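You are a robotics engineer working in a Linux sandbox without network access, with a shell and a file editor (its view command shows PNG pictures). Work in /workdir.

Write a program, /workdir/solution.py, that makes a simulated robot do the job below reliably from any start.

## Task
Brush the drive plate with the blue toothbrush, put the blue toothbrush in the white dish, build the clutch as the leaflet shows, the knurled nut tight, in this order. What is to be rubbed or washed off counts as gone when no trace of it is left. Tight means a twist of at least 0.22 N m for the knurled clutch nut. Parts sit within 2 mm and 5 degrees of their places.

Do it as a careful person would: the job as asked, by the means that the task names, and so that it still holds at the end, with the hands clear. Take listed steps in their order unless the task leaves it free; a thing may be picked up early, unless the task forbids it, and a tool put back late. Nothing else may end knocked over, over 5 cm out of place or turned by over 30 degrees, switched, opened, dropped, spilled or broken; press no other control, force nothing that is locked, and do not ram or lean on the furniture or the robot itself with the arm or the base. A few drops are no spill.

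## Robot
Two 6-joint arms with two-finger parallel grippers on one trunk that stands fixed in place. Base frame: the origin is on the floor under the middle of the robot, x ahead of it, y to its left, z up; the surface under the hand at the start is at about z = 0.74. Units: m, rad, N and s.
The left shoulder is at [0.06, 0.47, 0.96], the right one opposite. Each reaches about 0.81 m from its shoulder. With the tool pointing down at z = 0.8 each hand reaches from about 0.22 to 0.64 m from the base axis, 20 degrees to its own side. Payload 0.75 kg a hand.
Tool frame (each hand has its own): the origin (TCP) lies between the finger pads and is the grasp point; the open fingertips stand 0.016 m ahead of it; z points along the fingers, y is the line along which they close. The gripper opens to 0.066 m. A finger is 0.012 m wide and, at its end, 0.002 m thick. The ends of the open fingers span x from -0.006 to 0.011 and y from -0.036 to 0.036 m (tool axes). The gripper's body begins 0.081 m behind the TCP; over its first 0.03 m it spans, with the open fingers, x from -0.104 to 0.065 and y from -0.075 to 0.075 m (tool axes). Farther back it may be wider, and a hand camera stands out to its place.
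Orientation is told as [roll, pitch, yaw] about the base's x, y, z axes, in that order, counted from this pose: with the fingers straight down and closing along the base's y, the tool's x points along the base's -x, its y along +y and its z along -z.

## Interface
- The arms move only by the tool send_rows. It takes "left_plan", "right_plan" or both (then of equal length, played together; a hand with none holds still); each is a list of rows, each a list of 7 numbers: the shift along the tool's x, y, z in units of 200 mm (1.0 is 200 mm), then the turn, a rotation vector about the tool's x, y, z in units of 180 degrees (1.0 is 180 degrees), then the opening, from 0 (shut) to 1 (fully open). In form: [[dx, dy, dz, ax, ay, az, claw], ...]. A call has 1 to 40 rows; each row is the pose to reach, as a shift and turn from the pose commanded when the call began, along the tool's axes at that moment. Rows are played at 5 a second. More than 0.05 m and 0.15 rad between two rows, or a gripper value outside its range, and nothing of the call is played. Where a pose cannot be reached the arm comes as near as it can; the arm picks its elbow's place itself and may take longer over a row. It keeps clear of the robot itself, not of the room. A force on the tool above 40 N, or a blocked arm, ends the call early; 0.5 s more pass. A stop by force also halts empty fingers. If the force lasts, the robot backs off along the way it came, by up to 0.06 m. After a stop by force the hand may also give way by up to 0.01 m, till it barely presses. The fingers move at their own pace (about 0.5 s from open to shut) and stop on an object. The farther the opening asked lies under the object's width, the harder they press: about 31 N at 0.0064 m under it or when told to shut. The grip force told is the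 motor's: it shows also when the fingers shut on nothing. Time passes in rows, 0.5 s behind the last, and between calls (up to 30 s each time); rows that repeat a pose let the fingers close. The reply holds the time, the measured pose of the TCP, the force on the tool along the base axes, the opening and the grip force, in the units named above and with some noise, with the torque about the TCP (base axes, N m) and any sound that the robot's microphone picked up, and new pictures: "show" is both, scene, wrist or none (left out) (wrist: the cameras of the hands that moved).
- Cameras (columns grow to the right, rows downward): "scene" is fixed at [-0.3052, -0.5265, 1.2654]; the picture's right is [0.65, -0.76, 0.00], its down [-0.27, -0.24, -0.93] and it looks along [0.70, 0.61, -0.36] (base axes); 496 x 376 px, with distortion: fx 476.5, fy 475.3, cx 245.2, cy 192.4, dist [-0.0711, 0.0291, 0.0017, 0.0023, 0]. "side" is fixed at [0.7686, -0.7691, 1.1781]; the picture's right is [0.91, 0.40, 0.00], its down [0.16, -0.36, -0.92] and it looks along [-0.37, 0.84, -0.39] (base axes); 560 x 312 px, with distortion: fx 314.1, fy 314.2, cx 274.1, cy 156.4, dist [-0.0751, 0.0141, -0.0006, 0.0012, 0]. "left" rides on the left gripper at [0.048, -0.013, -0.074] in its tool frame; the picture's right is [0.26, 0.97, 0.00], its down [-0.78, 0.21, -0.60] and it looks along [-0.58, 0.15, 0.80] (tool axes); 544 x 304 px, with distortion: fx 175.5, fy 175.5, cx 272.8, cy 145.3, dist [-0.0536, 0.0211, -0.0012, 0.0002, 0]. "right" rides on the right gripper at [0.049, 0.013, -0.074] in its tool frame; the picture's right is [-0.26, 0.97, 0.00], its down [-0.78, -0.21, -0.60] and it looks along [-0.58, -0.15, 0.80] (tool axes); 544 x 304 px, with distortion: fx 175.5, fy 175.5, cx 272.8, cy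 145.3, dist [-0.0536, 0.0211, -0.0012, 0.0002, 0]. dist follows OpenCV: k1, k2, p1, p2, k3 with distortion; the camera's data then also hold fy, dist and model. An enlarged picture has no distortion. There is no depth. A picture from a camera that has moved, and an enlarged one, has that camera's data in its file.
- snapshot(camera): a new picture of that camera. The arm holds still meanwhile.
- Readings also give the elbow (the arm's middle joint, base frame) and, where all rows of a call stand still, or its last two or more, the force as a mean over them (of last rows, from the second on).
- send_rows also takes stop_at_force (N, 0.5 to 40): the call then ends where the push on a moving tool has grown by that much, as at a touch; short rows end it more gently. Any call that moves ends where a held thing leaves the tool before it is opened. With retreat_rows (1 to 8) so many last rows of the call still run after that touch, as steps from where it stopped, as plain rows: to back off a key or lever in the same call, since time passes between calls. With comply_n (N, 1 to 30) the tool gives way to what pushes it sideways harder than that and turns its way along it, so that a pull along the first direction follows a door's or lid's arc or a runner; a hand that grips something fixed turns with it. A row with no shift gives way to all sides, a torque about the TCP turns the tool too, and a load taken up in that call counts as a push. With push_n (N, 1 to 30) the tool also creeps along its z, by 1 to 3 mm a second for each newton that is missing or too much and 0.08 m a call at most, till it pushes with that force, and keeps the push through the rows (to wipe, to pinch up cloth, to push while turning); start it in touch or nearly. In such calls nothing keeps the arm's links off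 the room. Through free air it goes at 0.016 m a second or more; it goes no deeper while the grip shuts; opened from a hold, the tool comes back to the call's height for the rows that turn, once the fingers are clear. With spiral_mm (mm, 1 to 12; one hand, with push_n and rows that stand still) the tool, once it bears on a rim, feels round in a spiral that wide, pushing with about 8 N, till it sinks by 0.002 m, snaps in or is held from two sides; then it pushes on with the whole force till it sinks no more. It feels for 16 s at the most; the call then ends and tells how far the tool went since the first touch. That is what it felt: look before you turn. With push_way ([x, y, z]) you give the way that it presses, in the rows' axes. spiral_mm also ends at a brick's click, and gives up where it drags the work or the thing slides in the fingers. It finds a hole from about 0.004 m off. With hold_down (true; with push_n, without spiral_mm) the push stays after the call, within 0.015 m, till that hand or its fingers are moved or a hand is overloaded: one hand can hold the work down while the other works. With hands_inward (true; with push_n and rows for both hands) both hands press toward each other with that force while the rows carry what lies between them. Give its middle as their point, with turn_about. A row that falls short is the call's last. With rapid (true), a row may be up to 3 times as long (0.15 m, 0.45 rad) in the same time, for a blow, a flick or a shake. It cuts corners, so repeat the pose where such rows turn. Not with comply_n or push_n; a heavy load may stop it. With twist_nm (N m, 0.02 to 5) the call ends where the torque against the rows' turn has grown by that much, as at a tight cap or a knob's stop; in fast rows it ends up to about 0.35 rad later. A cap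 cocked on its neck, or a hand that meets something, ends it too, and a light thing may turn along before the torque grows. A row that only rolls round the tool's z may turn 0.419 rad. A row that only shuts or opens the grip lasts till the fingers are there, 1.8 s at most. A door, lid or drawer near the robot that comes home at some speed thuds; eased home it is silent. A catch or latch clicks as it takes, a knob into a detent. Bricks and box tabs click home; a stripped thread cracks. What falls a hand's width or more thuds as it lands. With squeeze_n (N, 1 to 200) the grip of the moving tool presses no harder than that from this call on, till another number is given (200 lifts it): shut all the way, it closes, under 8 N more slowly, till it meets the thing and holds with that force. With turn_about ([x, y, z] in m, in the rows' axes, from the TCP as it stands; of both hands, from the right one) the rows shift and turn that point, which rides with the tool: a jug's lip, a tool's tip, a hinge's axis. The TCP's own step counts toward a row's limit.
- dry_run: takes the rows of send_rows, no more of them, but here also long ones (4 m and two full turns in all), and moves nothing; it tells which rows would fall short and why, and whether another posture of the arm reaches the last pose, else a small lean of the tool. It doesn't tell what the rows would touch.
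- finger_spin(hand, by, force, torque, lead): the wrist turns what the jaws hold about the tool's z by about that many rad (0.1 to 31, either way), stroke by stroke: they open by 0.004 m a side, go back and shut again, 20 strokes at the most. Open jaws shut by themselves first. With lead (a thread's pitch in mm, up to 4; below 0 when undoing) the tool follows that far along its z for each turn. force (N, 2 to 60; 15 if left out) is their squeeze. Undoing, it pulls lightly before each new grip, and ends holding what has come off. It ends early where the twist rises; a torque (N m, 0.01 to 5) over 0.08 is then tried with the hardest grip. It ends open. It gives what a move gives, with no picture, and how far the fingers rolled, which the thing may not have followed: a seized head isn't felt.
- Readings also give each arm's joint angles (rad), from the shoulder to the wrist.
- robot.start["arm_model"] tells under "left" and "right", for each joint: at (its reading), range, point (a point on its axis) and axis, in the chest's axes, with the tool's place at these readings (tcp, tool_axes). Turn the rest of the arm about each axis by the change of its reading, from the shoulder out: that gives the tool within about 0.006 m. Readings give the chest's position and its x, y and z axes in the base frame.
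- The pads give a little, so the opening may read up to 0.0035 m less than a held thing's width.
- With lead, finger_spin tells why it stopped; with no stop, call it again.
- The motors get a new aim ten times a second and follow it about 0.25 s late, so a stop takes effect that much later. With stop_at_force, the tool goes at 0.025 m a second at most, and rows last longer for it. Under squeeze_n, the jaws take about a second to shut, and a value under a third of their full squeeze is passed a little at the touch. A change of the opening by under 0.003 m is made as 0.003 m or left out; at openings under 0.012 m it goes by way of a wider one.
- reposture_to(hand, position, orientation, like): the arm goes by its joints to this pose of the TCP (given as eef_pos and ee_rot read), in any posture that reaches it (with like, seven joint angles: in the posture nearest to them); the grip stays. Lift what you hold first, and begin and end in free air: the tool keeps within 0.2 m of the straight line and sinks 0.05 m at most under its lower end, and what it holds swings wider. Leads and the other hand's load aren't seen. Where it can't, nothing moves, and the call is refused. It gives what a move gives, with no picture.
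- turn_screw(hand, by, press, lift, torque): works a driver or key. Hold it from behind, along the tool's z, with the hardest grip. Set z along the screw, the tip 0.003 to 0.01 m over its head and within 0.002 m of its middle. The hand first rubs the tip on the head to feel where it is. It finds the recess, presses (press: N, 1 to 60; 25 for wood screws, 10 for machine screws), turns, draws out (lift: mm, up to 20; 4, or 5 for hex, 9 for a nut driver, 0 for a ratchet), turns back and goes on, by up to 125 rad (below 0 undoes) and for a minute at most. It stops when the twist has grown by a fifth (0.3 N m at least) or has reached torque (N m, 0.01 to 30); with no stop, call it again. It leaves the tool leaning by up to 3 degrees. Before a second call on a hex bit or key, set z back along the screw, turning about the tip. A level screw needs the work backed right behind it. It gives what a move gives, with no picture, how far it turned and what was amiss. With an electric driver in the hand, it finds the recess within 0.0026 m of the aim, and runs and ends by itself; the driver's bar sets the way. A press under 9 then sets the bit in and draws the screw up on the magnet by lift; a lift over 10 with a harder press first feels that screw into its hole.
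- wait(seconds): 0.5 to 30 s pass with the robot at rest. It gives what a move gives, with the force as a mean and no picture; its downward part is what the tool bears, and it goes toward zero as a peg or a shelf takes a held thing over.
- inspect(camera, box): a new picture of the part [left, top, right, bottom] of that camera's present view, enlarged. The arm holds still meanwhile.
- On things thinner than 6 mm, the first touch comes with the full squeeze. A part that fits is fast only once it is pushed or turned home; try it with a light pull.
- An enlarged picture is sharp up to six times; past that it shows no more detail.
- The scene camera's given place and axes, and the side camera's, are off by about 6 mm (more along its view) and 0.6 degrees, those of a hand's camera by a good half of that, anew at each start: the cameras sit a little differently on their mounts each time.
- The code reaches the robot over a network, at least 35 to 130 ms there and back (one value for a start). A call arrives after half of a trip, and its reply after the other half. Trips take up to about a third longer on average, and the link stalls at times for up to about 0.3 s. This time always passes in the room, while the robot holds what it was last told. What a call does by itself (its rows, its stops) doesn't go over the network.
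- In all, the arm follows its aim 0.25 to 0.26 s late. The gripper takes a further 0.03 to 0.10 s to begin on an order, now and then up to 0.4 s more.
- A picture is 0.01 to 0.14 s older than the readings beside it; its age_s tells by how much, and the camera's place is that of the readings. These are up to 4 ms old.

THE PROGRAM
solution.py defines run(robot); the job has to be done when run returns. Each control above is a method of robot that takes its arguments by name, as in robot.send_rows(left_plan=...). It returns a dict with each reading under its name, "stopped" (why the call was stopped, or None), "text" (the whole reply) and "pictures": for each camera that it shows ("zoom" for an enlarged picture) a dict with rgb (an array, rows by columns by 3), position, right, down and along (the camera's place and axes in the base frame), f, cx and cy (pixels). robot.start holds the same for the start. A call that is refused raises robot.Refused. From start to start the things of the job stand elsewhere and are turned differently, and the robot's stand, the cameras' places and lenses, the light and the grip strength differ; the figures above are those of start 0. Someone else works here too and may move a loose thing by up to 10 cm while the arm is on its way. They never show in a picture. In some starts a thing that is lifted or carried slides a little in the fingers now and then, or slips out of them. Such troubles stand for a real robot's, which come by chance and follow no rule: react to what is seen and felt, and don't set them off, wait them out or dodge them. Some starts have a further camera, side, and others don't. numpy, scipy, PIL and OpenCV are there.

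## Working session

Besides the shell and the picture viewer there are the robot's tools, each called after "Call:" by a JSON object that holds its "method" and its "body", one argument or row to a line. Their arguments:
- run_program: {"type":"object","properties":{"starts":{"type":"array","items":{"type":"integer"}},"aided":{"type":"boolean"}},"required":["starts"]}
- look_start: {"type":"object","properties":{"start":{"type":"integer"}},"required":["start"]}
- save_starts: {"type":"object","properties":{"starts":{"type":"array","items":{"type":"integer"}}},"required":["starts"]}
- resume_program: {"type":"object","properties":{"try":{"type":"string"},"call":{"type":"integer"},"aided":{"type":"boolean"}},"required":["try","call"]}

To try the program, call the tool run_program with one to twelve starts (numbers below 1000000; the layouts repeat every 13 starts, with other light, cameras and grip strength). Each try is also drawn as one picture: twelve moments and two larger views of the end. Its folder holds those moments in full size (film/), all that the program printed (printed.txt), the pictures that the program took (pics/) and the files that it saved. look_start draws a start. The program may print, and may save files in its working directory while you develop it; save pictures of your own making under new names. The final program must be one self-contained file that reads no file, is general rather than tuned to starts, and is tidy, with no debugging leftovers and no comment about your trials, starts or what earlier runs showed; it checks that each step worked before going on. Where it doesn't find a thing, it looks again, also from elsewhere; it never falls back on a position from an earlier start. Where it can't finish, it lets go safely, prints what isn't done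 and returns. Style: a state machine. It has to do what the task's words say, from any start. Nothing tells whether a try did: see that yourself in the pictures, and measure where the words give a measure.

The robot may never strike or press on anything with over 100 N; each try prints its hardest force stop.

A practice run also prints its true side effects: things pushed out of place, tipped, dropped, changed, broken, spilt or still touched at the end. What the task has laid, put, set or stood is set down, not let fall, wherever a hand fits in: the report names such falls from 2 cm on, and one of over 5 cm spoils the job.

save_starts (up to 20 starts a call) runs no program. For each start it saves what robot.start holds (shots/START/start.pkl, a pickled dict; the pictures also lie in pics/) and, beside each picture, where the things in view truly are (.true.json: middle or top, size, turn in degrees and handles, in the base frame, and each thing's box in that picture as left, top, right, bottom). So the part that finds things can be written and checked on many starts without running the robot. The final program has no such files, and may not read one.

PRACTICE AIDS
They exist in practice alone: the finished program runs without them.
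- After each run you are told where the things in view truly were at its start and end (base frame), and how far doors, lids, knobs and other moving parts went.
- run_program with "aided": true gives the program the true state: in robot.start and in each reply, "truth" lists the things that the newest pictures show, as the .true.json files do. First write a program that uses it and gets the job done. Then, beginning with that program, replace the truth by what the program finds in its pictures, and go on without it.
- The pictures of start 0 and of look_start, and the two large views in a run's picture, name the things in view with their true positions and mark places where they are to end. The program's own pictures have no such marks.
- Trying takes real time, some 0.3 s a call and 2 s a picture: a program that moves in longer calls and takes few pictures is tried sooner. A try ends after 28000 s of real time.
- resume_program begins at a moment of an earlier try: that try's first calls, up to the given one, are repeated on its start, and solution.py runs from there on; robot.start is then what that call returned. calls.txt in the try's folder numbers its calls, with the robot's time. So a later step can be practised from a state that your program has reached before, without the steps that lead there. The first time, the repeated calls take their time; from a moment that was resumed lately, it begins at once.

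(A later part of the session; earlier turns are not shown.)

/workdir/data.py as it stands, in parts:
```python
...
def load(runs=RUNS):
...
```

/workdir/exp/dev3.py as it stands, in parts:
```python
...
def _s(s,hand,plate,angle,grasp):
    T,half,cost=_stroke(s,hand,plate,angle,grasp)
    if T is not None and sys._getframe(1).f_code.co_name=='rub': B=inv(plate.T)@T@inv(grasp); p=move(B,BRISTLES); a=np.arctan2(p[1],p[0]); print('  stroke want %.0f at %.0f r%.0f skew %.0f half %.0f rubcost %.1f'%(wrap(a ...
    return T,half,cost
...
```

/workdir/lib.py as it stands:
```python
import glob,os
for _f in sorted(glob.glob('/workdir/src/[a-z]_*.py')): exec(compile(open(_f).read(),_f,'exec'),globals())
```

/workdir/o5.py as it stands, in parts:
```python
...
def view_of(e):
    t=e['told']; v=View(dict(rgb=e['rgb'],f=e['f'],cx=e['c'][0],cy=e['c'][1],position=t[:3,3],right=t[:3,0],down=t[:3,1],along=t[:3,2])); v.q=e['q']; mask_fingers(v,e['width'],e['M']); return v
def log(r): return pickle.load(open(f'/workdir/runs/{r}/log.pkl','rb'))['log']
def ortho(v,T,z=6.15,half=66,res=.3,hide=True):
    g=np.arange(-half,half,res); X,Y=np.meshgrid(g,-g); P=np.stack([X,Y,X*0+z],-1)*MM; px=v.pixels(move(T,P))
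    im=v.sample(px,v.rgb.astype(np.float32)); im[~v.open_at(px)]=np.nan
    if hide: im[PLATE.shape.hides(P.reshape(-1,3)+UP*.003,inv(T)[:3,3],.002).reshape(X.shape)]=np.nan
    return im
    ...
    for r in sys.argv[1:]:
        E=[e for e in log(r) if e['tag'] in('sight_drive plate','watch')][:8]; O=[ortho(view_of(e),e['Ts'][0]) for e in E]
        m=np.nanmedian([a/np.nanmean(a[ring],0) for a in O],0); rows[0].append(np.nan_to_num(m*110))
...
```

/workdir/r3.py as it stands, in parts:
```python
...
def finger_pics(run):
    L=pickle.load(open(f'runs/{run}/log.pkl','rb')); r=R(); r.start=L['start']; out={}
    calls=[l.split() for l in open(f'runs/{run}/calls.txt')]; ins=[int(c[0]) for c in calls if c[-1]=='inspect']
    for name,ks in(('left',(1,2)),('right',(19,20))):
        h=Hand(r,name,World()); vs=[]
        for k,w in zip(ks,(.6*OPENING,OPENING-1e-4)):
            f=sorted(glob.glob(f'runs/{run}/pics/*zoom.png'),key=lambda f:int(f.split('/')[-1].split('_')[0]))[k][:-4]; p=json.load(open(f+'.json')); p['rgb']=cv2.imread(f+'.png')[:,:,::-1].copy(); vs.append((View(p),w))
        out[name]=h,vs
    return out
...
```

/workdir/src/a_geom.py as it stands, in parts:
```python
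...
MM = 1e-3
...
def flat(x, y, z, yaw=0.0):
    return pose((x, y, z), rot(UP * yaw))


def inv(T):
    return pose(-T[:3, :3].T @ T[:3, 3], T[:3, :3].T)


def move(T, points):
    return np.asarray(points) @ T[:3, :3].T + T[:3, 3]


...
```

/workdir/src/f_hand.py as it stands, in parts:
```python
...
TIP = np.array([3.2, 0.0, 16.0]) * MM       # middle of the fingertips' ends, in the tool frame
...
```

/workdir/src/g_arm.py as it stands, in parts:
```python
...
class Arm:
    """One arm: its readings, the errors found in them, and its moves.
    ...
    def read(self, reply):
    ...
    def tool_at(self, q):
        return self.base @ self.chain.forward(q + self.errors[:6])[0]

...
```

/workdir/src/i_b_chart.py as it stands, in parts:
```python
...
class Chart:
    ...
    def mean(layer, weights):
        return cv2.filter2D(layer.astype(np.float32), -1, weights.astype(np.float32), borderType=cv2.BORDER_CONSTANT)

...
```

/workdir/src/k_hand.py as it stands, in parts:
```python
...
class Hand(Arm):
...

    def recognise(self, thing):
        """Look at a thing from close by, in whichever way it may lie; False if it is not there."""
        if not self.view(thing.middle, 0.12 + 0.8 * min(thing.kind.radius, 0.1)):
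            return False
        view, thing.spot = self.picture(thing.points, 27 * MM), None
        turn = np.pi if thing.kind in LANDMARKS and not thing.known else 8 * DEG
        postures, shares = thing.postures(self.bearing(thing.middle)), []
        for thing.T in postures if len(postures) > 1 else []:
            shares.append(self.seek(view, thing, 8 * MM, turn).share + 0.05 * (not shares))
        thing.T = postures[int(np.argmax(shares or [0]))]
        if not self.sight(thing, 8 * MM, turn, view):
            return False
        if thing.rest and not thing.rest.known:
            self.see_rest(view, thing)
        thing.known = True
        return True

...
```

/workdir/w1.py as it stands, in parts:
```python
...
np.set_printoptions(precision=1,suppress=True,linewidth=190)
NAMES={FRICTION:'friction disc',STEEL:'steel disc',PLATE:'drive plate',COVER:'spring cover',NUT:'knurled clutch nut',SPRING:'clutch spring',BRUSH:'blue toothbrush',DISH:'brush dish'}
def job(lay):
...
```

View /workdir/v/a.png

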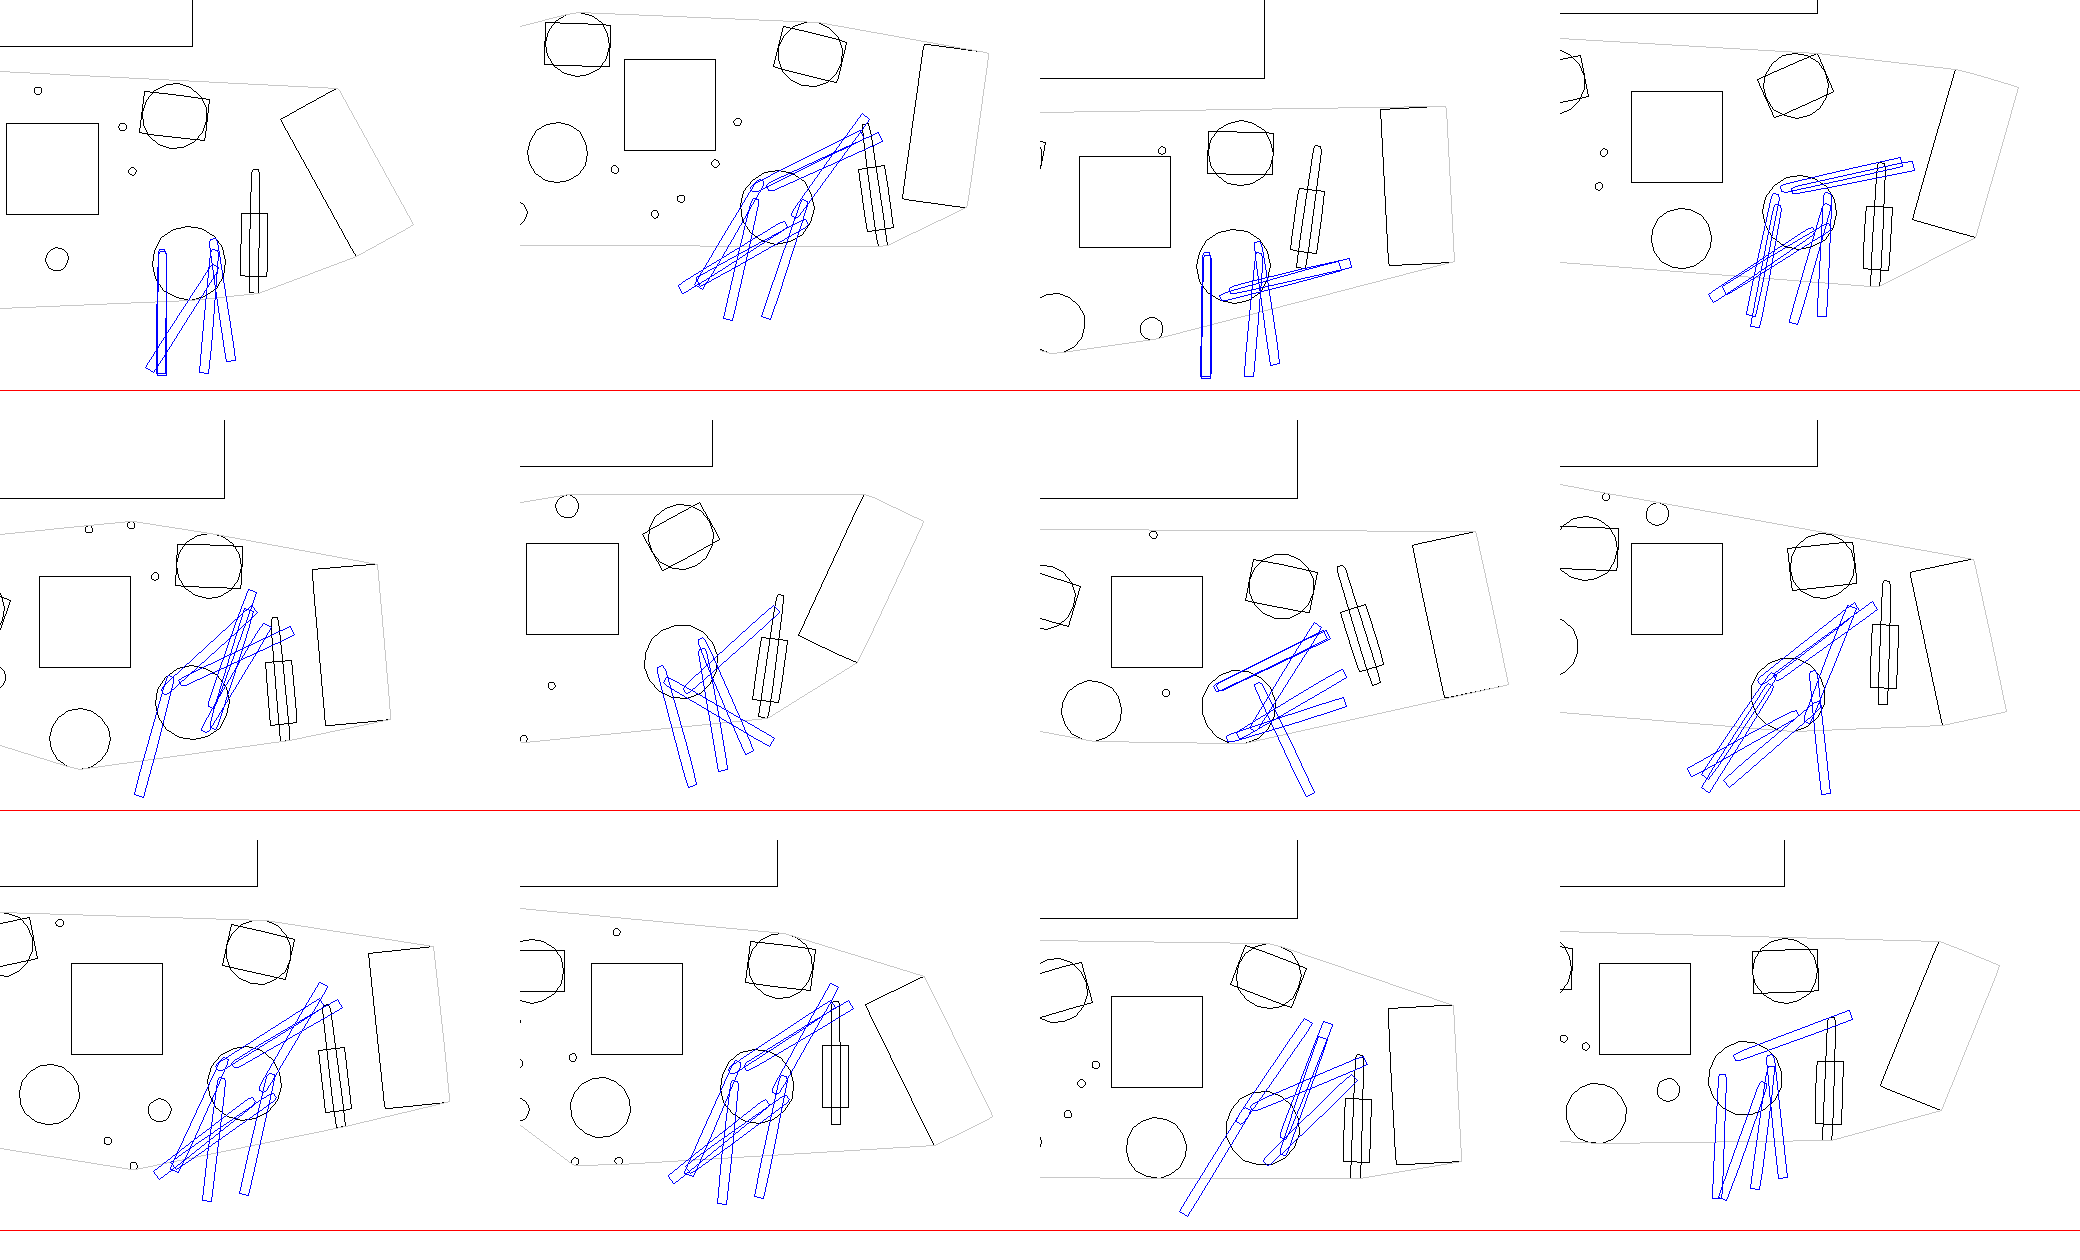

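```bash
cd /workdir && cat > o7.py <<'E'
"""ortho views of the plate after each rub, with the bristle block as it was during the rub before"""
from o5 import *
class R: pass
rows=[]
for run in sys.argv[1:]:
    L=pickle.load(open(f'runs/{run}/log.pkl','rb')); r=R(); r.start=L['start']; a=Arm(r,'right'); a.errors=L['errors']['right']
    E=L['log']; seq=[]; 
    # rub bouts from the moves
    bouts=[]; 
    for m in L['moves']:
        if m['hand']=='right' and m['by']=='g' and m['held']=='toothbrush' and len(m['route'])==18:
            if bouts and m['t']-bouts[-1][-1]['t']<25: bouts[-1].append(m)
            else: bouts.append([m])
    P=[(k,e) for k,e in enumerate(E) if e['tag']=='sight_drive plate' and e['hand']=='right' and e['by']=='recognise' and e['share']>.5]
    out=open(f'runs/{run}/out.txt').read().split('\n'); order=[]
    for l in out:
        if l.startswith('  stroke want'): order.append(('rub',l))
        m=l.split()
        if len(m)>3 and m[1]=='sight' and m[2]=='drive' and any(k==int(m[0]) for k,_ in P): order.append(('see',int(m[0])))
    ims=[]; last=None; b=0; prev=None
    for what,x in order:
        if what=='rub': last=(x,prev); continue
        e=E[x]; prev=e
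        if ims and last is None: continue
        o=ortho(view_of(e),e['Ts'][0],res=.5); o=np.nan_to_num(o/np.nanmedian(o)*120).clip(0,255).astype(np.uint8)[:,:,::-1].copy()
        if last and b<len(bouts):
            q=np.mean(bouts[b][-1]['route'],0); T=a.tool_at(q); b+=1
            for pe,col in((last[1],(0,0,255)),(e,(0,255,0))):
                B=inv(pe['cam']@pe['Ts'][0])@T; tip=move(B,TIP); h=np.arctan2(-B[0,1],B[1,1]); pts=move(flat(*tip,h),np.array([[-30,-6,0],[14,-6,0],[14,6,0],[-30,6,0]])*MM)
                cv2.polylines(o,[np.round(np.c_[pts[:,0]/MM+66,66-pts[:,1]/MM]*2).astype(np.int32)],True,col)
        cv2.putText(o,str(x),(2,14),0,.5,(0,255,255)); ims.append(o); last=None
    ims=(ims+[ims[0]*0]*14)[:14 if len(ims)>7 else 7]; rows+=[np.hstack(ims[k:k+7]) for k in range(0,len(ims),7)]
cv2.imwrite('v/a.png',np.vstack(rows))
E
python3 o7.py 024_start104 024_start111 024_start109
```

```text
(no output)
```

View /workdir/v/a.png

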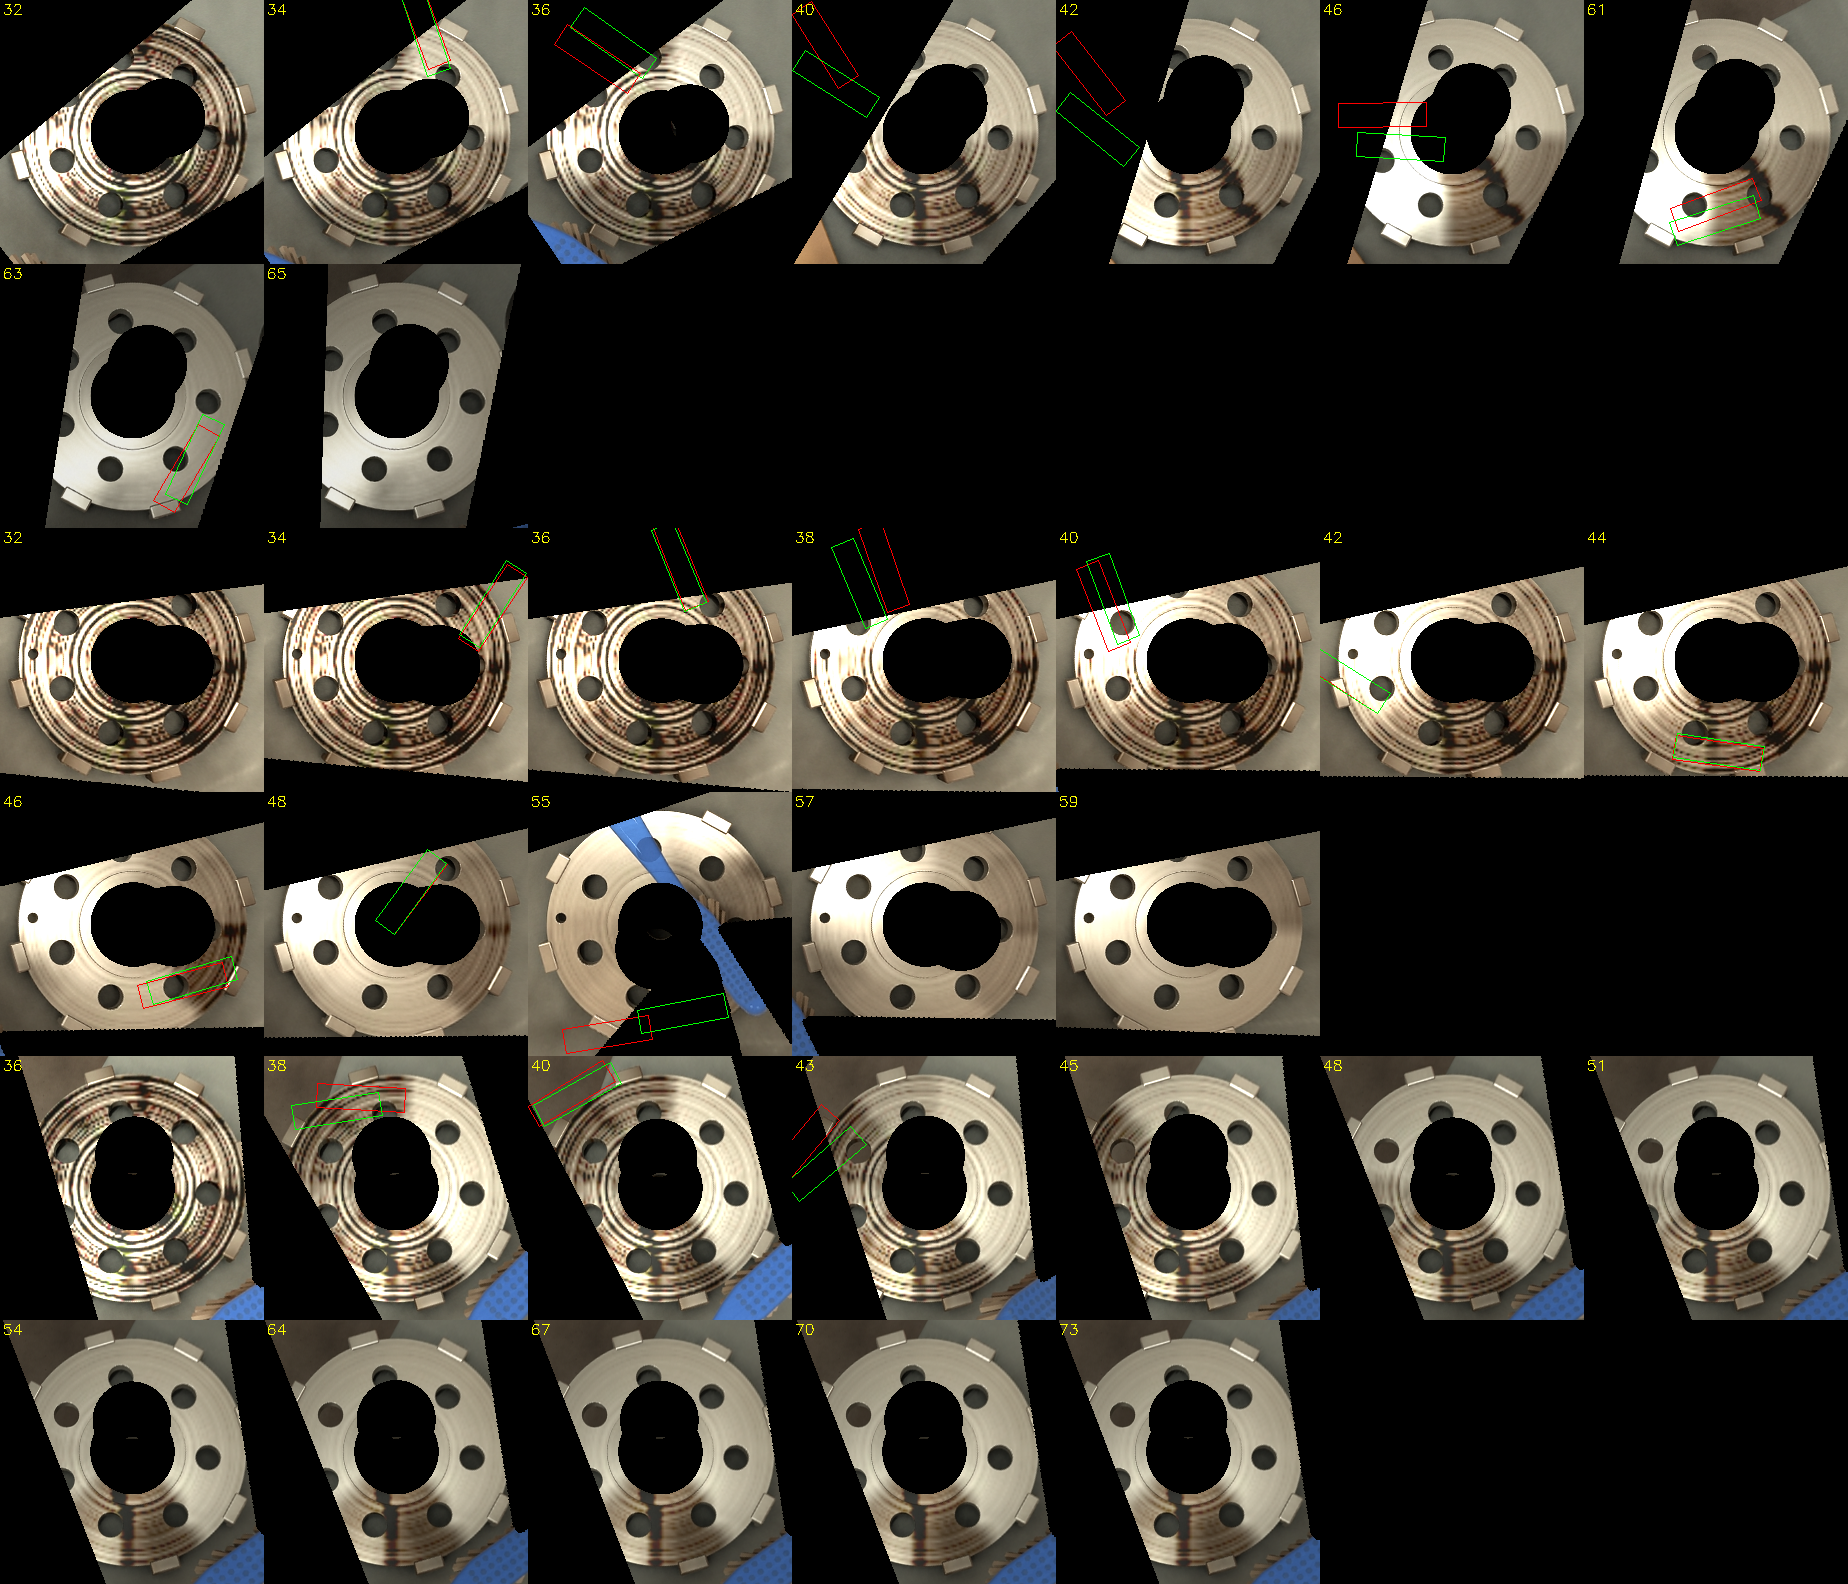

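```bash
cd /workdir && cat exp/e9.py | cut -c1-220; ls runs | grep 023; for r in runs/023*; do echo $r; cut -c1-150 $r/out.txt | head -50; done | head -130
```

```text
class Dev(Job):
    pitch=2*DEG
    def hand(s,name): return DevHand(s.robot,name,s.world)
    def tell(s,hand,kind,near=None):
        c=np.array(JIGS[s.lay]); ts=hand.now(NAMES[kind])
        if near is not None: ts=[t for t in ts if length(np.array(t['centre'][:2])+hand.gauge[:2]-near[:2])<.012]
        print('  TRUTH',kind.name,[(np.round((np.array(t['centre'])-[*c,TABLE])*1e3).astype(int).tolist(),t['yaw'],t['tilt']) for t in ts if length(np.array(t['centre'][:2])-c)<.07])
    def survey(s):
        w=s.world; s.lay=layout_of(s.robot); w.things.append(Thing(JIG,flat(*JIGS[s.lay],TABLE))); L,R=s.left,s.right
        for k,n in NAMES.items():
            for t in truth(s.robot.start,n):
                T=true_pose(k,t); th=Thing(k,T,TABLE+REST*(k in WALL_GRIPS)); w.things.append(th)
                if k in WALL_GRIPS: th.rest=Thing(DISC_REST,flat(*T[:2,3],TABLE,yaw_of(T))); w.things.append(th.rest)
        R.claw=L.claw=1; R.park()
        for h,pts in((L,[(x,y) for y in(.56,.27,-.02) for x in((.33,.5,.67) if y!=.27 else (.67,.5,.33))]),(R,[(x,y) for y in(-.33,-.04) for x in((.33,.5,.67) if y<-.1 else (.67,.5,.33))])):
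            for p in pts[:1]:
                p=np.r_[p,TABLE]
                if not h.view(p,.34,wrap(-h.bearing(p))*.8,.15): print('no view',p); continue
                if p[0]==.33 and abs(p[1])>.3: h.learn_mount()
                v=h.picture(p[None]+[[.11,.2,0],[.11,-.2,0],[-.11,.17,0],[-.11,-.17,0]]); h.keep('survey',v)
            base=w.one(JIG if h is L else PLATE)
            if h is R: s.refind(R,base)
            T0=base.T.copy(); print('calibrated',h.calibrate(base,.23 if h is L else .17)); h.gauge=base.spot.T[:3,3]-T0[:3,3]; h.gauge[2]=0; print('gauge',h.gauge*1e3,h.reply['time']); h.park()
        P,J=w.one(PLATE),w.one(JIG); pr=P.spot.T[:3,3]; P.spot=None; P.T=shifted(P.T,L.gauge-R.gauge); s.approach(L,P); tl,tr=s.align(P.spot.T[:3,3],pr); J.T=tl@J.T; P.T=tl@P.T; P.spot=None
        print('aligned',mm(tl)[5],mm(tr)[5],'jig',mm(J.T),'plate',mm(P.T),[t['centre'] for t in L.now('drive plate')]); L.gauge=R.gauge=np.r_[J.T[:2,3]-JIGS[s.lay],0]; L.park()
        for th in w.things:
            if th not in(P,J): th.T=shifted(th.T,L.gauge)
    def refind(s,hand,th):
        ts=[t for t in hand.now(NAMES[th.kind]) if length(np.array(t.get('centre',t.get('top'))[:2])-JIGS[s.lay])>.07]
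        if not ts: return
        T=min((shifted(true_pose(th.kind,t),hand.gauge) for t in ts),key=lambda T:length(T[:2,3]-th.T[:2,3])); d=length(T[:2,3]-th.T[:2,3])
        if d>.015 or abs(wrap(yaw_of(T)-yaw_of(th.T),th.kind.shape.period or 1e-9))>.15: print('  MOVED',th.kind.name,mm(th.T),mm(T)); th.T=T; th.spot=None; return True
    def approach(s,hand,th):
        for _ in range(3):
            if super().approach(hand,th): return True
            s.refind(hand,th)
        raise Mishap('not seen')
    def watch(s,tag):
        L=s.left; P=s.world.one(PLATE); s.right.travel(s.wait_pose)
        if not hasattr(s,'watch_pose'): s.watch_pose=L.view_pose(P.T[:3,3]-s.right.gauge+L.gauge,.19,0,.1)
        L.travel(s.watch_pose); L.stroke(s.watch_pose,.009,True); t=L.now('drive plate')[0]; th=Thing(PLATE,shifted(true_pose(PLATE,t),L.gauge),None); print(' watch',tag,t['centre'],t['yaw'],L.reply['time'])
        w=s.world.things; w.remove(P); L.sight(th,4*MM,2*DEG); w.append(P); LOG[-1]['tag']='watch'; L.park()
        T=shifted(true_pose(PLATE,t),s.right.gauge)
        if length(T[:2,3]-P.T[:2,3])>.003: P.T=flat(*T[:2,3],P.T[2,3],yaw_of(T))
    def see(s):
        R,P=s.right,s.world.one(PLATE); R.slide(shifted(R.tool,UP*.04),8*MM); R.check_hold(1.5); R.view(P.middle,.2,0,.1); P.spot=None; lv=P.level; P.level=None
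        if not R.sight(P,6*MM,8*DEG): s.refind(R,P); R.sight(P,4*MM,4*DEG)
        P.level=lv; LOG[-1]['tag']='watch'; t=R.now('drive plate'); print(' SEE',t and (t[0]['centre'],t[0]['yaw']),R.reply['time'])
    def rub(s,x,y,amp,aside,want,radial=False):
        R,P=s.right,s.world.one(PLATE); F=s.face(P); A=F@flat(x*MM,y*MM,0,aside*DEG)@SCRUBBING@R.grasp; toe=move(inv(R.grasp),BRUSH_TOE)
        print('rub',x,y,amp,aside,'plate angle %.0f'%(wrap(np.arctan2(y,x)+yaw_of(F)-yaw_of(P.T))/DEG),desc(R,A),R.strain(A))
        if R.strain(A)==np.inf: return
        R.travel(shifted(A,UP*.014)); R.poise(shifted(A,UP*.004),toe,1*MM); z=.004; reach=length((move(A,toe)-R.chain.shoulder)[:2]); e=np.eye(6)[0]*amp*MM/reach; good=0; out=[]
        for n in range(30):
            if n==0 or lag<4: z-=.0008
            if z<-.012: break
            q=R.joints_for(shifted(A,UP*z)); ee=e*(.4 if radial else 1)
            way=[q+ee*t for t in(0,.5,1,1,.5,0,-.5,-1,-1,-.5,0,.5,1,1)]
            R.send(way); lag=(R.goal[0]-R.q[0])*reach*1e3; out.append('%.1f:%.1f/%.1f'%(z*1e3,move(inv(F)@R.tool,toe)[2]*1e3,lag)); good+=lag>=4
            if good>=(1 if radial else want): break
        print('   ',' '.join(out))
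        if radial:
            for n in range(want):
                d=F[:3,0]*amp*MM; R.send([R.joints_for(shifted(A,UP*z+d*t)) for t in(0,.5,1,1,.5,0,-.5,-1,-1,-.5,0,.5,1,1)]); print('    radial',move(inv(F)@R.tool,toe)*1e3,R.force)
        s.see()
    def brushing(s):
        R,w=s.right,s.world; B=w.one(BRUSH); P=w.one(PLATE); s.approach(R,w.one(DISH)); s.approach(R,B); R.sight(w.one(BRUSH_REST),3*MM,2*DEG)
        hx,wd,aside,tilt={7:(33,6.2,0,10),10:(33,6.2,60,10),0:(0,11,0,25),2:(60,12,0,25)}[s.lay]
        grip=Grip(pinch(np.array([hx,0,18.5])*MM,0,tilt*DEG,11*MM),wd*MM,10*MM); print('brush grip',desc(R,B.T@grip.T)); R.take(B,grip); s.see()
        for n in range(3): s.rub(-42,0,20,aside,2+2*n)
        s.rub(-30,28,16,-20,4); s.rub(-30,-28,16,20,4); s.rub(0,42,20,-20,4,True); s.rub(0,-42,20,20,4,True); s.rub(40,0,20,80,4); s.rub(30,28,16,-40,4); s.rub(30,-28,16,40,4)
        D=w.one(DISH); s.refind(R,D); yaw=yaw_of(D.T); yaw=wrap(yaw,np.pi); T=flat(*D.T[:2,3],TABLE,yaw)@pose(BRUSH_TOE,rot([0,-2*DEG,0]))@pose(-BRUSH_TOE)
        print('put',desc(R,T@R.grasp)); R.travel(shifted(T,UP*.025)@R.grasp); R.stroke(T@R.grasp,.012); print(R.held_miss(T)*1e3,R.force,R.now('blue toothbrush')); R.release(.03,.05); print(R.now('blue toothbrush'))
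        R.claw=1; R.view(D.T[:3,3],.24); R.keep('indish',R.picture(D.points,.01)); R.calibrate(P,.17); R.park()
    def relay(s,th,places,rise):
        R,L,w=s.right,s.left,s.world; L.park(); th.spot=None; s.approach(R,th)
        g,p,c=s.plan_shift(R,th,L,lambda t:s.planner.best(L,t,places,rise)[2]); print('relay',desc(R,th.T@g.T),desc(R,p@g.T),c,g.flush,mm(p))
        R.take(th,g); s.set_down(R,p); R.park()
    def nut(s,place,height):
        L,jig=s.left,s.world.one(JIG); hi,lo=s.turning_range(L.grasp,yaw_of(place)); print('range',hi/DEG,lo/DEG)
        def at(z,a=hi): return flat(*move(jig.T,UP*z),a)
        L.slide(at(.112)@L.grasp,10*MM,learn=.3); s.line_up(jig,at,STUD_TOP); print('entered',L.enter(at(STUD_TOP),5*MM,1*MM)); L.slide(at(.096)@L.grasp,2*MM); print('  down',L.held_miss(at(0))*1e3,L.force); s.tell(L,NUT
        G=L.grasp; tw=.12; stops=0
        def say(t): print('  '+t,L.held_miss(at(0))*1e3,'yaw %.0f'%(wrap(yaw_of(L.tool@inv(G))-hi,2*np.pi)/DEG),L.force,L.torque,'w%.1f'%(L.width*1e3),L.reply['time'])
        for n in range(40):
            z=np.clip(L.held_miss(at(0))[2],.0905,.098); step=.13 if stops==0 else .03
            A=np.arange(hi,lo if stops==0 else max(lo,hi-1.),-step)[1:]; ok=L.send([L.joints_for(at(z-.0008-.0002*(hi-a),a)@G) for a in A],twist_nm=tw); say('turn %d %g %s'%(n,tw,ok))
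            if n%2==0 or not ok: s.tell(L,NUT)
            if not ok:
                r=s.robot.wait(seconds=.6); print('   mean',r['left_torque'],r['left_wrist_force']); stops+=1
                if stops>4: break
                tw=(.12,.2,.3,.4,.5)[stops]
            elif stops and n>25: break
            z=np.clip(L.held_miss(at(0))[2],.0905,.098); a1=hi-(hi-yaw_of(L.tool@inv(G)))%(2*np.pi)
            if a1<lo-.3: a1=hi
            L.grip(.046,3); L.send([L.joints_for(at(z+.0005,a)@G) for a in np.linspace(a1,hi+.03,2+int(abs(hi-a1)/.35))[1:]]+[L.joints_for(at(z)@G)]*2,rapid=True); L.grip(0,4); say('regrip')
        L.release(.05,.04); return at(height)
    def build(s):
        L,w=s.left,s.world
        for kind,height in STEPS:
            loose=[t for t in w.all(kind) if not t.fitted]
            if not loose: continue
            th=max(loose,key=lambda t:length(t.T[:3,3]-L.chain.shoulder)); print('==',kind.name,L.reply['time'])
            if s.planner.best(L,th,s.places(kind,height),s.above(kind,height))[0] is None: s.relay(th,s.places(kind,height),s.above(kind,height))
            for attempt in range(3):
                try:
                    s.approach(L,th); g,p,c=s.planner.best(L,th,s.places(kind,height),s.above(kind,height)); print(' plan',desc(L,th.T@g.T),'|',desc(L,p@g.T),'%.1f w%.0f'%(c,g.width*1e3),g.flush); L.take(th,g); break
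                except Mishap as e: print('MISHAP',e)
            else: return
            L.travel(shifted(p,UP*s.above(kind,height))@L.grasp); L.check_hold(2)
            fit={FRICTION:s.fit_disc,STEEL:s.fit_disc,PLATE:s.fit_plate,SPRING:s.fit_spring,COVER:s.fit_cover,NUT:s.nut}[kind]
            T=fit(p,height); th.T=T; th.fitted=True; L.claw=1; L.view(th.middle,.12+.8*kind.radius,0,.1); v=L.picture(th.points,.01)
            f=locate(v,kind.shape,inv(L.camera(v))@T,scatter(np.array([1,1,2.5])*MM,np.array([2,2,3])*DEG),L.hiders(v,th)); L.note('sight',v,kind,f,T); s.tell(L,kind,T[:3,3])
            if kind is PLATE: L.sight(th,1*MM,1*DEG)
        for k in(SPRING,COVER,NUT): s.tell(L,k)
        L.park()
def run(robot):
    j=Dev(robot)
    try:
        j.survey()
        j.brushing()
    except Exception: print(traceback.format_exc())
    finally: pickle.dump(dict(log=LOG,moves=MOVES,errors={a.name:a.errors for a in(j.left,j.right)},gauge={a.name:a.gauge for a in(j.left,j.right)},start=robot.start),open('log.pkl','wb'))
023_start0
023_start10
023_start2
023_start7
runs/023_start0
  1 sight jig 0.42 0.95 345 [ 6.    8.34 -2.29  2.29 -1.33 -0.59] 
  2 sight jig 0.42 0.85 299 [0.21 1.88 0.82 0.28 0.31 0.15] 
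  3 sight jig 0.48 0.84 288 [-1.66 -0.86 -0.1   0.22  0.25 -0.16] 
  4 sight jig 0.37 0.87 283 [ 1.1  -0.25 -0.49 -0.3   0.18 -0.13] 
  5 sight jig 0.46 0.87 293 [ 0.27 -0.21 -0.54 -0.08 -0.23  0.05] 
calibrated True
gauge [-3.44 -7.29  0.  ] 61.0
  7 sight drive plate 0.36 0.80 276 [ 0.24 -5.13 -1.98 -1.56  1.34  1.75] 
  8 sight drive plate 0.37 0.72 232 [ 1.18 -0.62  0.39 -0.77  0.12 -0.14] 
  9 sight drive plate 0.41 0.79 267 [-1.6   1.51 -0.62  0.39  0.18 -0.05] 
  10 sight drive plate 0.36 0.68 210 [-0.03 -1.36  0.86 -0.24 -0.37  0.13] 
  11 sight drive plate 0.40 0.76 241 [-0.38  0.23 -0.34  0.11  0.07 -0.08] 
calibrated True
gauge [-4.47  6.12  0.  ] 113.1
  12 sight drive plate 0.41 0.84 280 [ 3.29  1.88 -1.52  0.28 -0.07 -0.88] 
aligned 1.0147819022762312 -0.882901885893271 jig [521.35 220.63 739.6    0.     0.     0.54] plate [378.69  11.46 739.64   0.     0.    91.95] [[0.37
  13 sight dish 0.63 1.00 126 [ 0.19 -1.95  1.29 -0.11 -0.21 -0.29] 
  14 sight toothbrush 0.58 0.96 137 [ 1.87 -0.29  0.7   0.02 -0.05 -0.08] 
  15 sight brush rest 0.44 0.65 33 [ 1.91 -0.26  1.54 -0.01 -0.09 -1.31] 
brush grip t25 h -47 s0.475
  16 sight toothbrush 0.58 0.85 87 [-2.92  0.56  0.59 -0.02 -0.01  0.25] 
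  take [-0.19  1.09  0.62] [-2.  -3.9  2.1] w31.0
  closed [0.88 1.42 0.94] [-0.6 -0.7  0.4] w9.0
  17 hold toothbrush 0.55 0.94 50 [-1.31 -0.31  0.56 -0.23  0.72 -0.44] w9.0
  18 hold toothbrush 0.55 0.98 52 [ 0.32 -0.11 -0.1  -0.08 -0.42  0.13] w9.0
  19 sight drive plate 0.37 0.66 180 [-0.11 -1.27 -0.05 -0.21  0.1  -0.94] 
 SEE ([0.376, 0.01, 0.757], 92.0) 194.0
rub -42 0 20 0 plate angle 145 t18 h   0 s0.391 1.0444122824942912
    3.2:1.9/0.2 2.4:0.2/-0.7 1.6:-0.9/0.8 0.8:-2.5/-1.4 0.0:-3.3/-1.4 -0.8:-4.0/2.0 -1.6:-5.6/-2.2 -2.4:-6.2/-1.9 -3.2:-6.3/-0.2 -4.0:-7.9/-0.8 -4.8:-
  20 hold toothbrush 0.24 0.41 22 [ 0.57 -1.48 -0.6   0.01 -2.27 -1.12] w9.0
  21 sight drive plate 0.43 0.64 172 [ 0.11  0.07 -0.04 -0.15  0.08  0.01] 
 SEE ([0.376, 0.01, 0.757], 92.0) 283.3
rub -42 0 20 0 plate angle 145 t18 h   0 s0.391 1.0443881979538352
    3.2:-0.4/1.4 2.4:-1.7/-0.8 1.6:-1.6/0.7 0.8:-3.9/1.6 0.0:-3.8/0.5 -0.8:-4.9/-1.6 -1.6:-5.4/-0.1 -2.4:-6.9/-0.8 -3.2:-7.9/0.1 -4.0:-8.9/-0.1 -4.8:-
  22 hold toothbrush 0.22 0.42 26 [ 1.22 -1.53  0.31  0.08 -2.06 -3.56] w9.0
  23 sight drive plate 0.43 0.65 177 [-0.16 -0.16 -0.15 -0.16  0.09 -0.05] 
 SEE ([0.376, 0.01, 0.757], 92.0) 366.1
rub -42 0 20 0 plate angle 145 t18 h   0 s0.391 1.0468789058626677
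    3.2:-0.7/-0.2 2.4:0.4/0.4 1.6:-1.2/1.9 0.8:-1.3/0.7 0.0:-2.2/0.5 -0.8:-3.2/-0.1 -1.6:-4.9/0.1 -2.4:-6.8/2.0 -3.2:-6.6/-1.8 -4.0:-7.1/1.3 -4.8:-7.3
  24 hold toothbrush 0.26 0.43 24 [ 0.75 -1.01  0.08  0.03 -0.7  -3.96] w8.6
  25 sight drive plate 0.42 0.64 176 [ 0.21  0.02  0.08 -0.16  0.08  0.03] 
 SEE ([0.376, 0.01, 0.757], 92.0) 455.8
rub -30 28 16 -20 plate angle 102 t18 h -27 s0.418 0.6427799484632639
    3.2:-0.1/1.2 2.4:-2.4/-0.8 1.6:-1.6/1.4 0.8:-3.4/0.6 0.0:-4.2/0.1 -0.8:-4.5/-1.5 -1.6:-4.8/-0.9 -2.4:-5.4/2.5 -3.2:-7.1/1.4 -4.0:-7.1/0.1 -4.8:-9.
  26 hold toothbrush 0.23 0.58 33 [ 0.28 -1.12 -0.64  0.11 -1.69 -3.43] w8.6
  27 sight drive plate 0.44 0.66 191 [-0.04 -0.03 -0.07 -0.16  0.09  0.  ] 
 SEE ([0.376, 0.01, 0.757], 92.0) 546.0
rub -30 -28 16 20 plate angle -172 t17 h  30 s0.428 0.4016397724542393
    3.2:0.5/-1.0 2.4:0.8/-0.5 1.6:-2.7/-2.5 0.8:-2.7/-1.4 0.0:-3.2/-1.1 -0.8:-3.6/-2.2 -1.6:-4.8/0.9 -2.4:-5.8/-1.2 -3.2:-5.1/0.3 -4.0:-7.7/-1.0 -4.8:
  28 hold toothbrush 0.31 0.52 30 [ 0.63 -1.43 -0.23  0.03 -1.51  0.38] w8.6
runs/023_start10
  1 sight jig 0.46 0.96 345 [ 0.08  2.26 -0.72  0.11  0.31  1.4 ] 
  2 sight jig 0.44 0.90 309 [-1.92  0.95  0.78 -0.09  0.6   0.08] 
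  3 sight jig 0.49 0.92 325 [-1.09 -0.31  0.42  0.27  0.22 -0.11] 
  4 sight jig 0.35 0.87 271 [ 0.6  -0.38 -0.76  0.25 -0.08  0.05] 
  5 sight jig 0.47 0.91 305 [ 0.55 -0.3  -0.56 -0.19 -0.27  0.03] 
calibrated True
gauge [2.06 0.41 0.  ] 63.1
  7 sight drive plate 0.41 0.84 292 [-0.15 -2.67 -0.13 -0.46  1.13 -7.24] 
  8 sight drive plate 0.36 0.80 263 [-2.36 -0.6   0.28 -0.41  1.91  0.41] 
  9 sight drive plate 0.42 0.84 289 [ 0.75 -0.48 -0.42  0.07  0.15 -0.1 ] 
  10 sight drive plate 0.40 0.79 249 [-0.03  0.42  0.55  0.18  0.24  0.18] 
  11 sight drive plate 0.41 0.78 262 [ 0.16 -0.1  -0.46 -0.06  0.02 -0.07] 
calibrated True
gauge [ 4.94 -1.61  0.  ] 114.1
  12 sight drive plate 0.45 0.86 288 [-0.21 -0.48  0.47 -0.08  0.23  0.45] 
aligned 0.026485890947933906 0.34602169320608156 jig [472.68 120.32 739.65   0.     0.     0.1 ] plate [339.24 -41.87 740.06   0.     0.   -30.62] [[0
  13 sight dish 0.63 1.00 124 [ 1.66 -1.15 -0.01 -0.03 -0.12 -0.21] 
  14 sight toothbrush 0.59 0.99 142 [ 0.85 -0.16  0.57  0.01 -0.04  0.11] 
  15 sight brush rest 0.42 0.77 40 [ 0.96 -0.66  1.44 -0.02 -0.06 -0.  ] 
brush grip t10 h -42 s0.411
  16 sight toothbrush 0.62 0.94 91 [-1.46  0.22  0.74  0.   -0.13  0.09] 
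  take [0.63 1.1  0.05] [1.2 0.  2.1] w26.1
  closed [ 0.86  0.68 -0.14] [2.2 0.8 0.9] w6.2
  17 hold toothbrush 0.57 0.94 47 [-1.25  0.61  1.09 -0.14  0.88 -0.18] w6.2
  18 hold toothbrush 0.59 0.96 46 [-0.96  0.09  0.48  0.06  0.47 -0.11] w6.2
  19 sight drive plate 0.40 0.70 179 [ 0.82  0.57  0.08 -0.04 -0.06 -0.16] 
 SEE ([0.337, -0.042, 0.757], -31.0) 186.5
rub -42 0 20 60 plate angle -92 t 5 h  65 s0.442 0.1344139784964123
    3.2:0.9/0.3 2.4:-0.9/-0.5 1.6:-0.9/-0.5 0.8:-1.3/-0.2 0.0:-1.8/-0.3 -0.8:-2.4/0.0 -1.6:-3.7/-0.7 -2.4:-4.1/-0.4 -3.2:-5.2/0.1 -4.0:-5.7/-0.1 -4.8:
  20 hold toothbrush 0.35 0.94 46 [ 0.76 -0.12 -1.86  0.33 -2.14 -1.31] w6.2
  21 sight drive plate 0.43 0.75 195 [-0.01 -0.12 -0.16 -0.07 -0.04 -0.02] 
 SEE ([0.337, -0.042, 0.757], -31.0) 252.4
rub -42 0 20 60 plate angle -92 t 2 h  67 s0.446 0.1235342008350396
    3.2:0.8/0.9 2.4:-1.3/-1.5 1.6:-1.5/-0.4 0.8:-1.6/-0.6 0.0:-1.8/0.4 -0.8:-2.1/0.3 -1.6:-3.9/-2.1 -2.4:-4.3/-1.9 -3.2:-5.6/-0.0 -4.0:-6.2/-0.1 -4.8:
  22 hold toothbrush 0.50 0.92 47 [ 1.8  -0.53 -0.25  0.23 -1.09 -0.51] w6.2
  23 sight drive plate 0.42 0.73 188 [-0.14  0.14 -0.02 -0.05 -0.04 -0.02] 
 SEE ([0.337, -0.042, 0.757], -31.0) 344.3
rub -42 0 20 60 plate angle -92 t 1 h  67 s0.446 0.11892670732070915
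    3.2:-1.2/-1.0 2.4:-1.4/-0.4 1.6:-1.5/0.2 0.8:-1.5/-1.0 0.0:-2.9/-0.1 -0.8:-3.5/-0.4 -1.6:-4.0/-0.6 -2.4:-4.5/0.9 -3.2:-5.9/-0.4 -4.0:-6.7/-1.0 -4.
  24 hold toothbrush 0.53 0.89 46 [ 1.32 -0.3  -0.28  0.12 -0.77 -0.01] w6.2
  25 sight drive plate 0.43 0.74 196 [ 0.23 -0.02  0.05 -0.05 -0.02 -0.01] 
 SEE ([0.337, -0.042, 0.757], -31.0) 430.7
rub -30 28 16 -20 plate angle -135 t 1 h -24 s0.438 0.029092461897929727
    3.2:4.0/15.1 3.2:3.3/15.4 3.2:2.9/14.4 3.2:2.7/15.0
  26 hold toothbrush 0.21 0.27 16 [-0.32  1.29  0.15  0.14  0.12 -1.84] w8.2
  27 sight drive plate 0.44 0.77 219 [-0.46 -0.24  0.   -0.08 -0.01  0.02] 
 SEE ([0.336, -0.042, 0.757], -31.0) 464.7
rub -30 -28 16 20 plate angle -49 t 1 h  28 s0.437 0.014473623217795844
    3.2:1.2/0.2 2.4:-1.0/-0.1 1.6:-1.3/-1.0 0.8:-2.0/0.5 0.0:-2.5/1.7 -0.8:-3.1/-1.1 -1.6:-4.1/1.0 -2.4:-4.4/0.7 -3.2:-6.3/1.0 -4.0:-6.9/0.9 -4.8:-7.2
  28 hold toothbrush 0.28 0.39 16 [-0.56 -3.04 -0.09  0.26 -0.3   4.2 ] w2.0
runs/023_start2
  1 sight jig 0.31 0.95 341 [10.78  4.52 -0.57  1.42 -2.51  0.63] 
  2 sight jig 0.40 0.85 298 [-1.13  0.59  0.54 -0.15  0.37  0.03] 
  3 sight jig 0.49 0.87 304 [-1.77  0.98  0.14  0.36  0.55 -0.14] 
  4 sight jig 0.35 0.83 261 [-0.15 -0.53 -0.61 -0.08  0.11  0.02] 
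  5 sight jig 0.46 0.91 302 [ 0.62 -0.6  -0.54 -0.19 -0.3  -0.07] 
calibrated True
gauge [-7.23 -6.83  0.  ] 59.9
  7 sight drive plate 0.37 0.83 277 [-6.78 -3.04  2.66 -1.74  2.5  -2.11] 
  8 sight drive plate 0.36 0.73 235 [-0.41 -1.18 -0.06 -0.07  0.48  0.22] 
  9 sight drive plate 0.41 0.82 282 [ 0.32 -0.57  0.   -0.27 -0.23 -0.2 ] 
  10 sight drive plate 0.36 0.75 233 [-0.25 -0.43  0.43  0.23  0.15  0.21] 
  11 sight drive plate 0.40 0.81 263 [ 0.48 -0.04 -0.16 -0.17 -0.07 -0.07] 
calibrated True
gauge [ 4.96 -5.75  0.  ] 109.8
  12 sight drive plate 0.43 0.84 282 [-1.33 -1.91 -0.12 -0.55 -0.07  0.02] 
aligned 0.8156707852145018 0.8412825847870311 jig [467.33 168.59 739.65   0.     0.     0.5 ] plate [368.79   1.75 739.97   0.     0.   -88.48] [[0.37
  13 sight dish 0.64 1.00 122 [ 1.2  -0.4   0.03 -0.04 -0.12 -0.06] 
  14 sight toothbrush 0.54 0.97 142 [ 0.57 -0.1   0.73  0.03 -0.05  0.51] 
  15 sight brush rest 0.38 0.69 36 [ 1.01 -1.36  1.4  -0.   -0.12  0.86] 
brush grip t25 h -45 s0.518
  16 sight toothbrush 0.60 0.90 62 [-2.33  0.83  0.93  0.06 -0.19  0.08] 
  take [1.2  1.45 1.47] [-4.6 -3.7  1.5] w32.0
  take [-0.02 -0.46 -0.08] [-3.3 -3.3  1.9] w32.0
  closed [0.48 1.27 0.17] [0.2 1.1 0.7] w11.4
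  17 hold toothbrush 0.59 0.79 40 [-0.32  0.66  0.96 -0.06  1.14 -0.17] w11.4
  18 hold toothbrush 0.56 0.80 40 [-0.08  0.14 -1.06 -0.03 -0.48  0.09] w11.4
  19 sight drive plate 0.40 0.62 162 [ 0.56  0.31 -0.77  0.09 -0.06 -0.08] 
```

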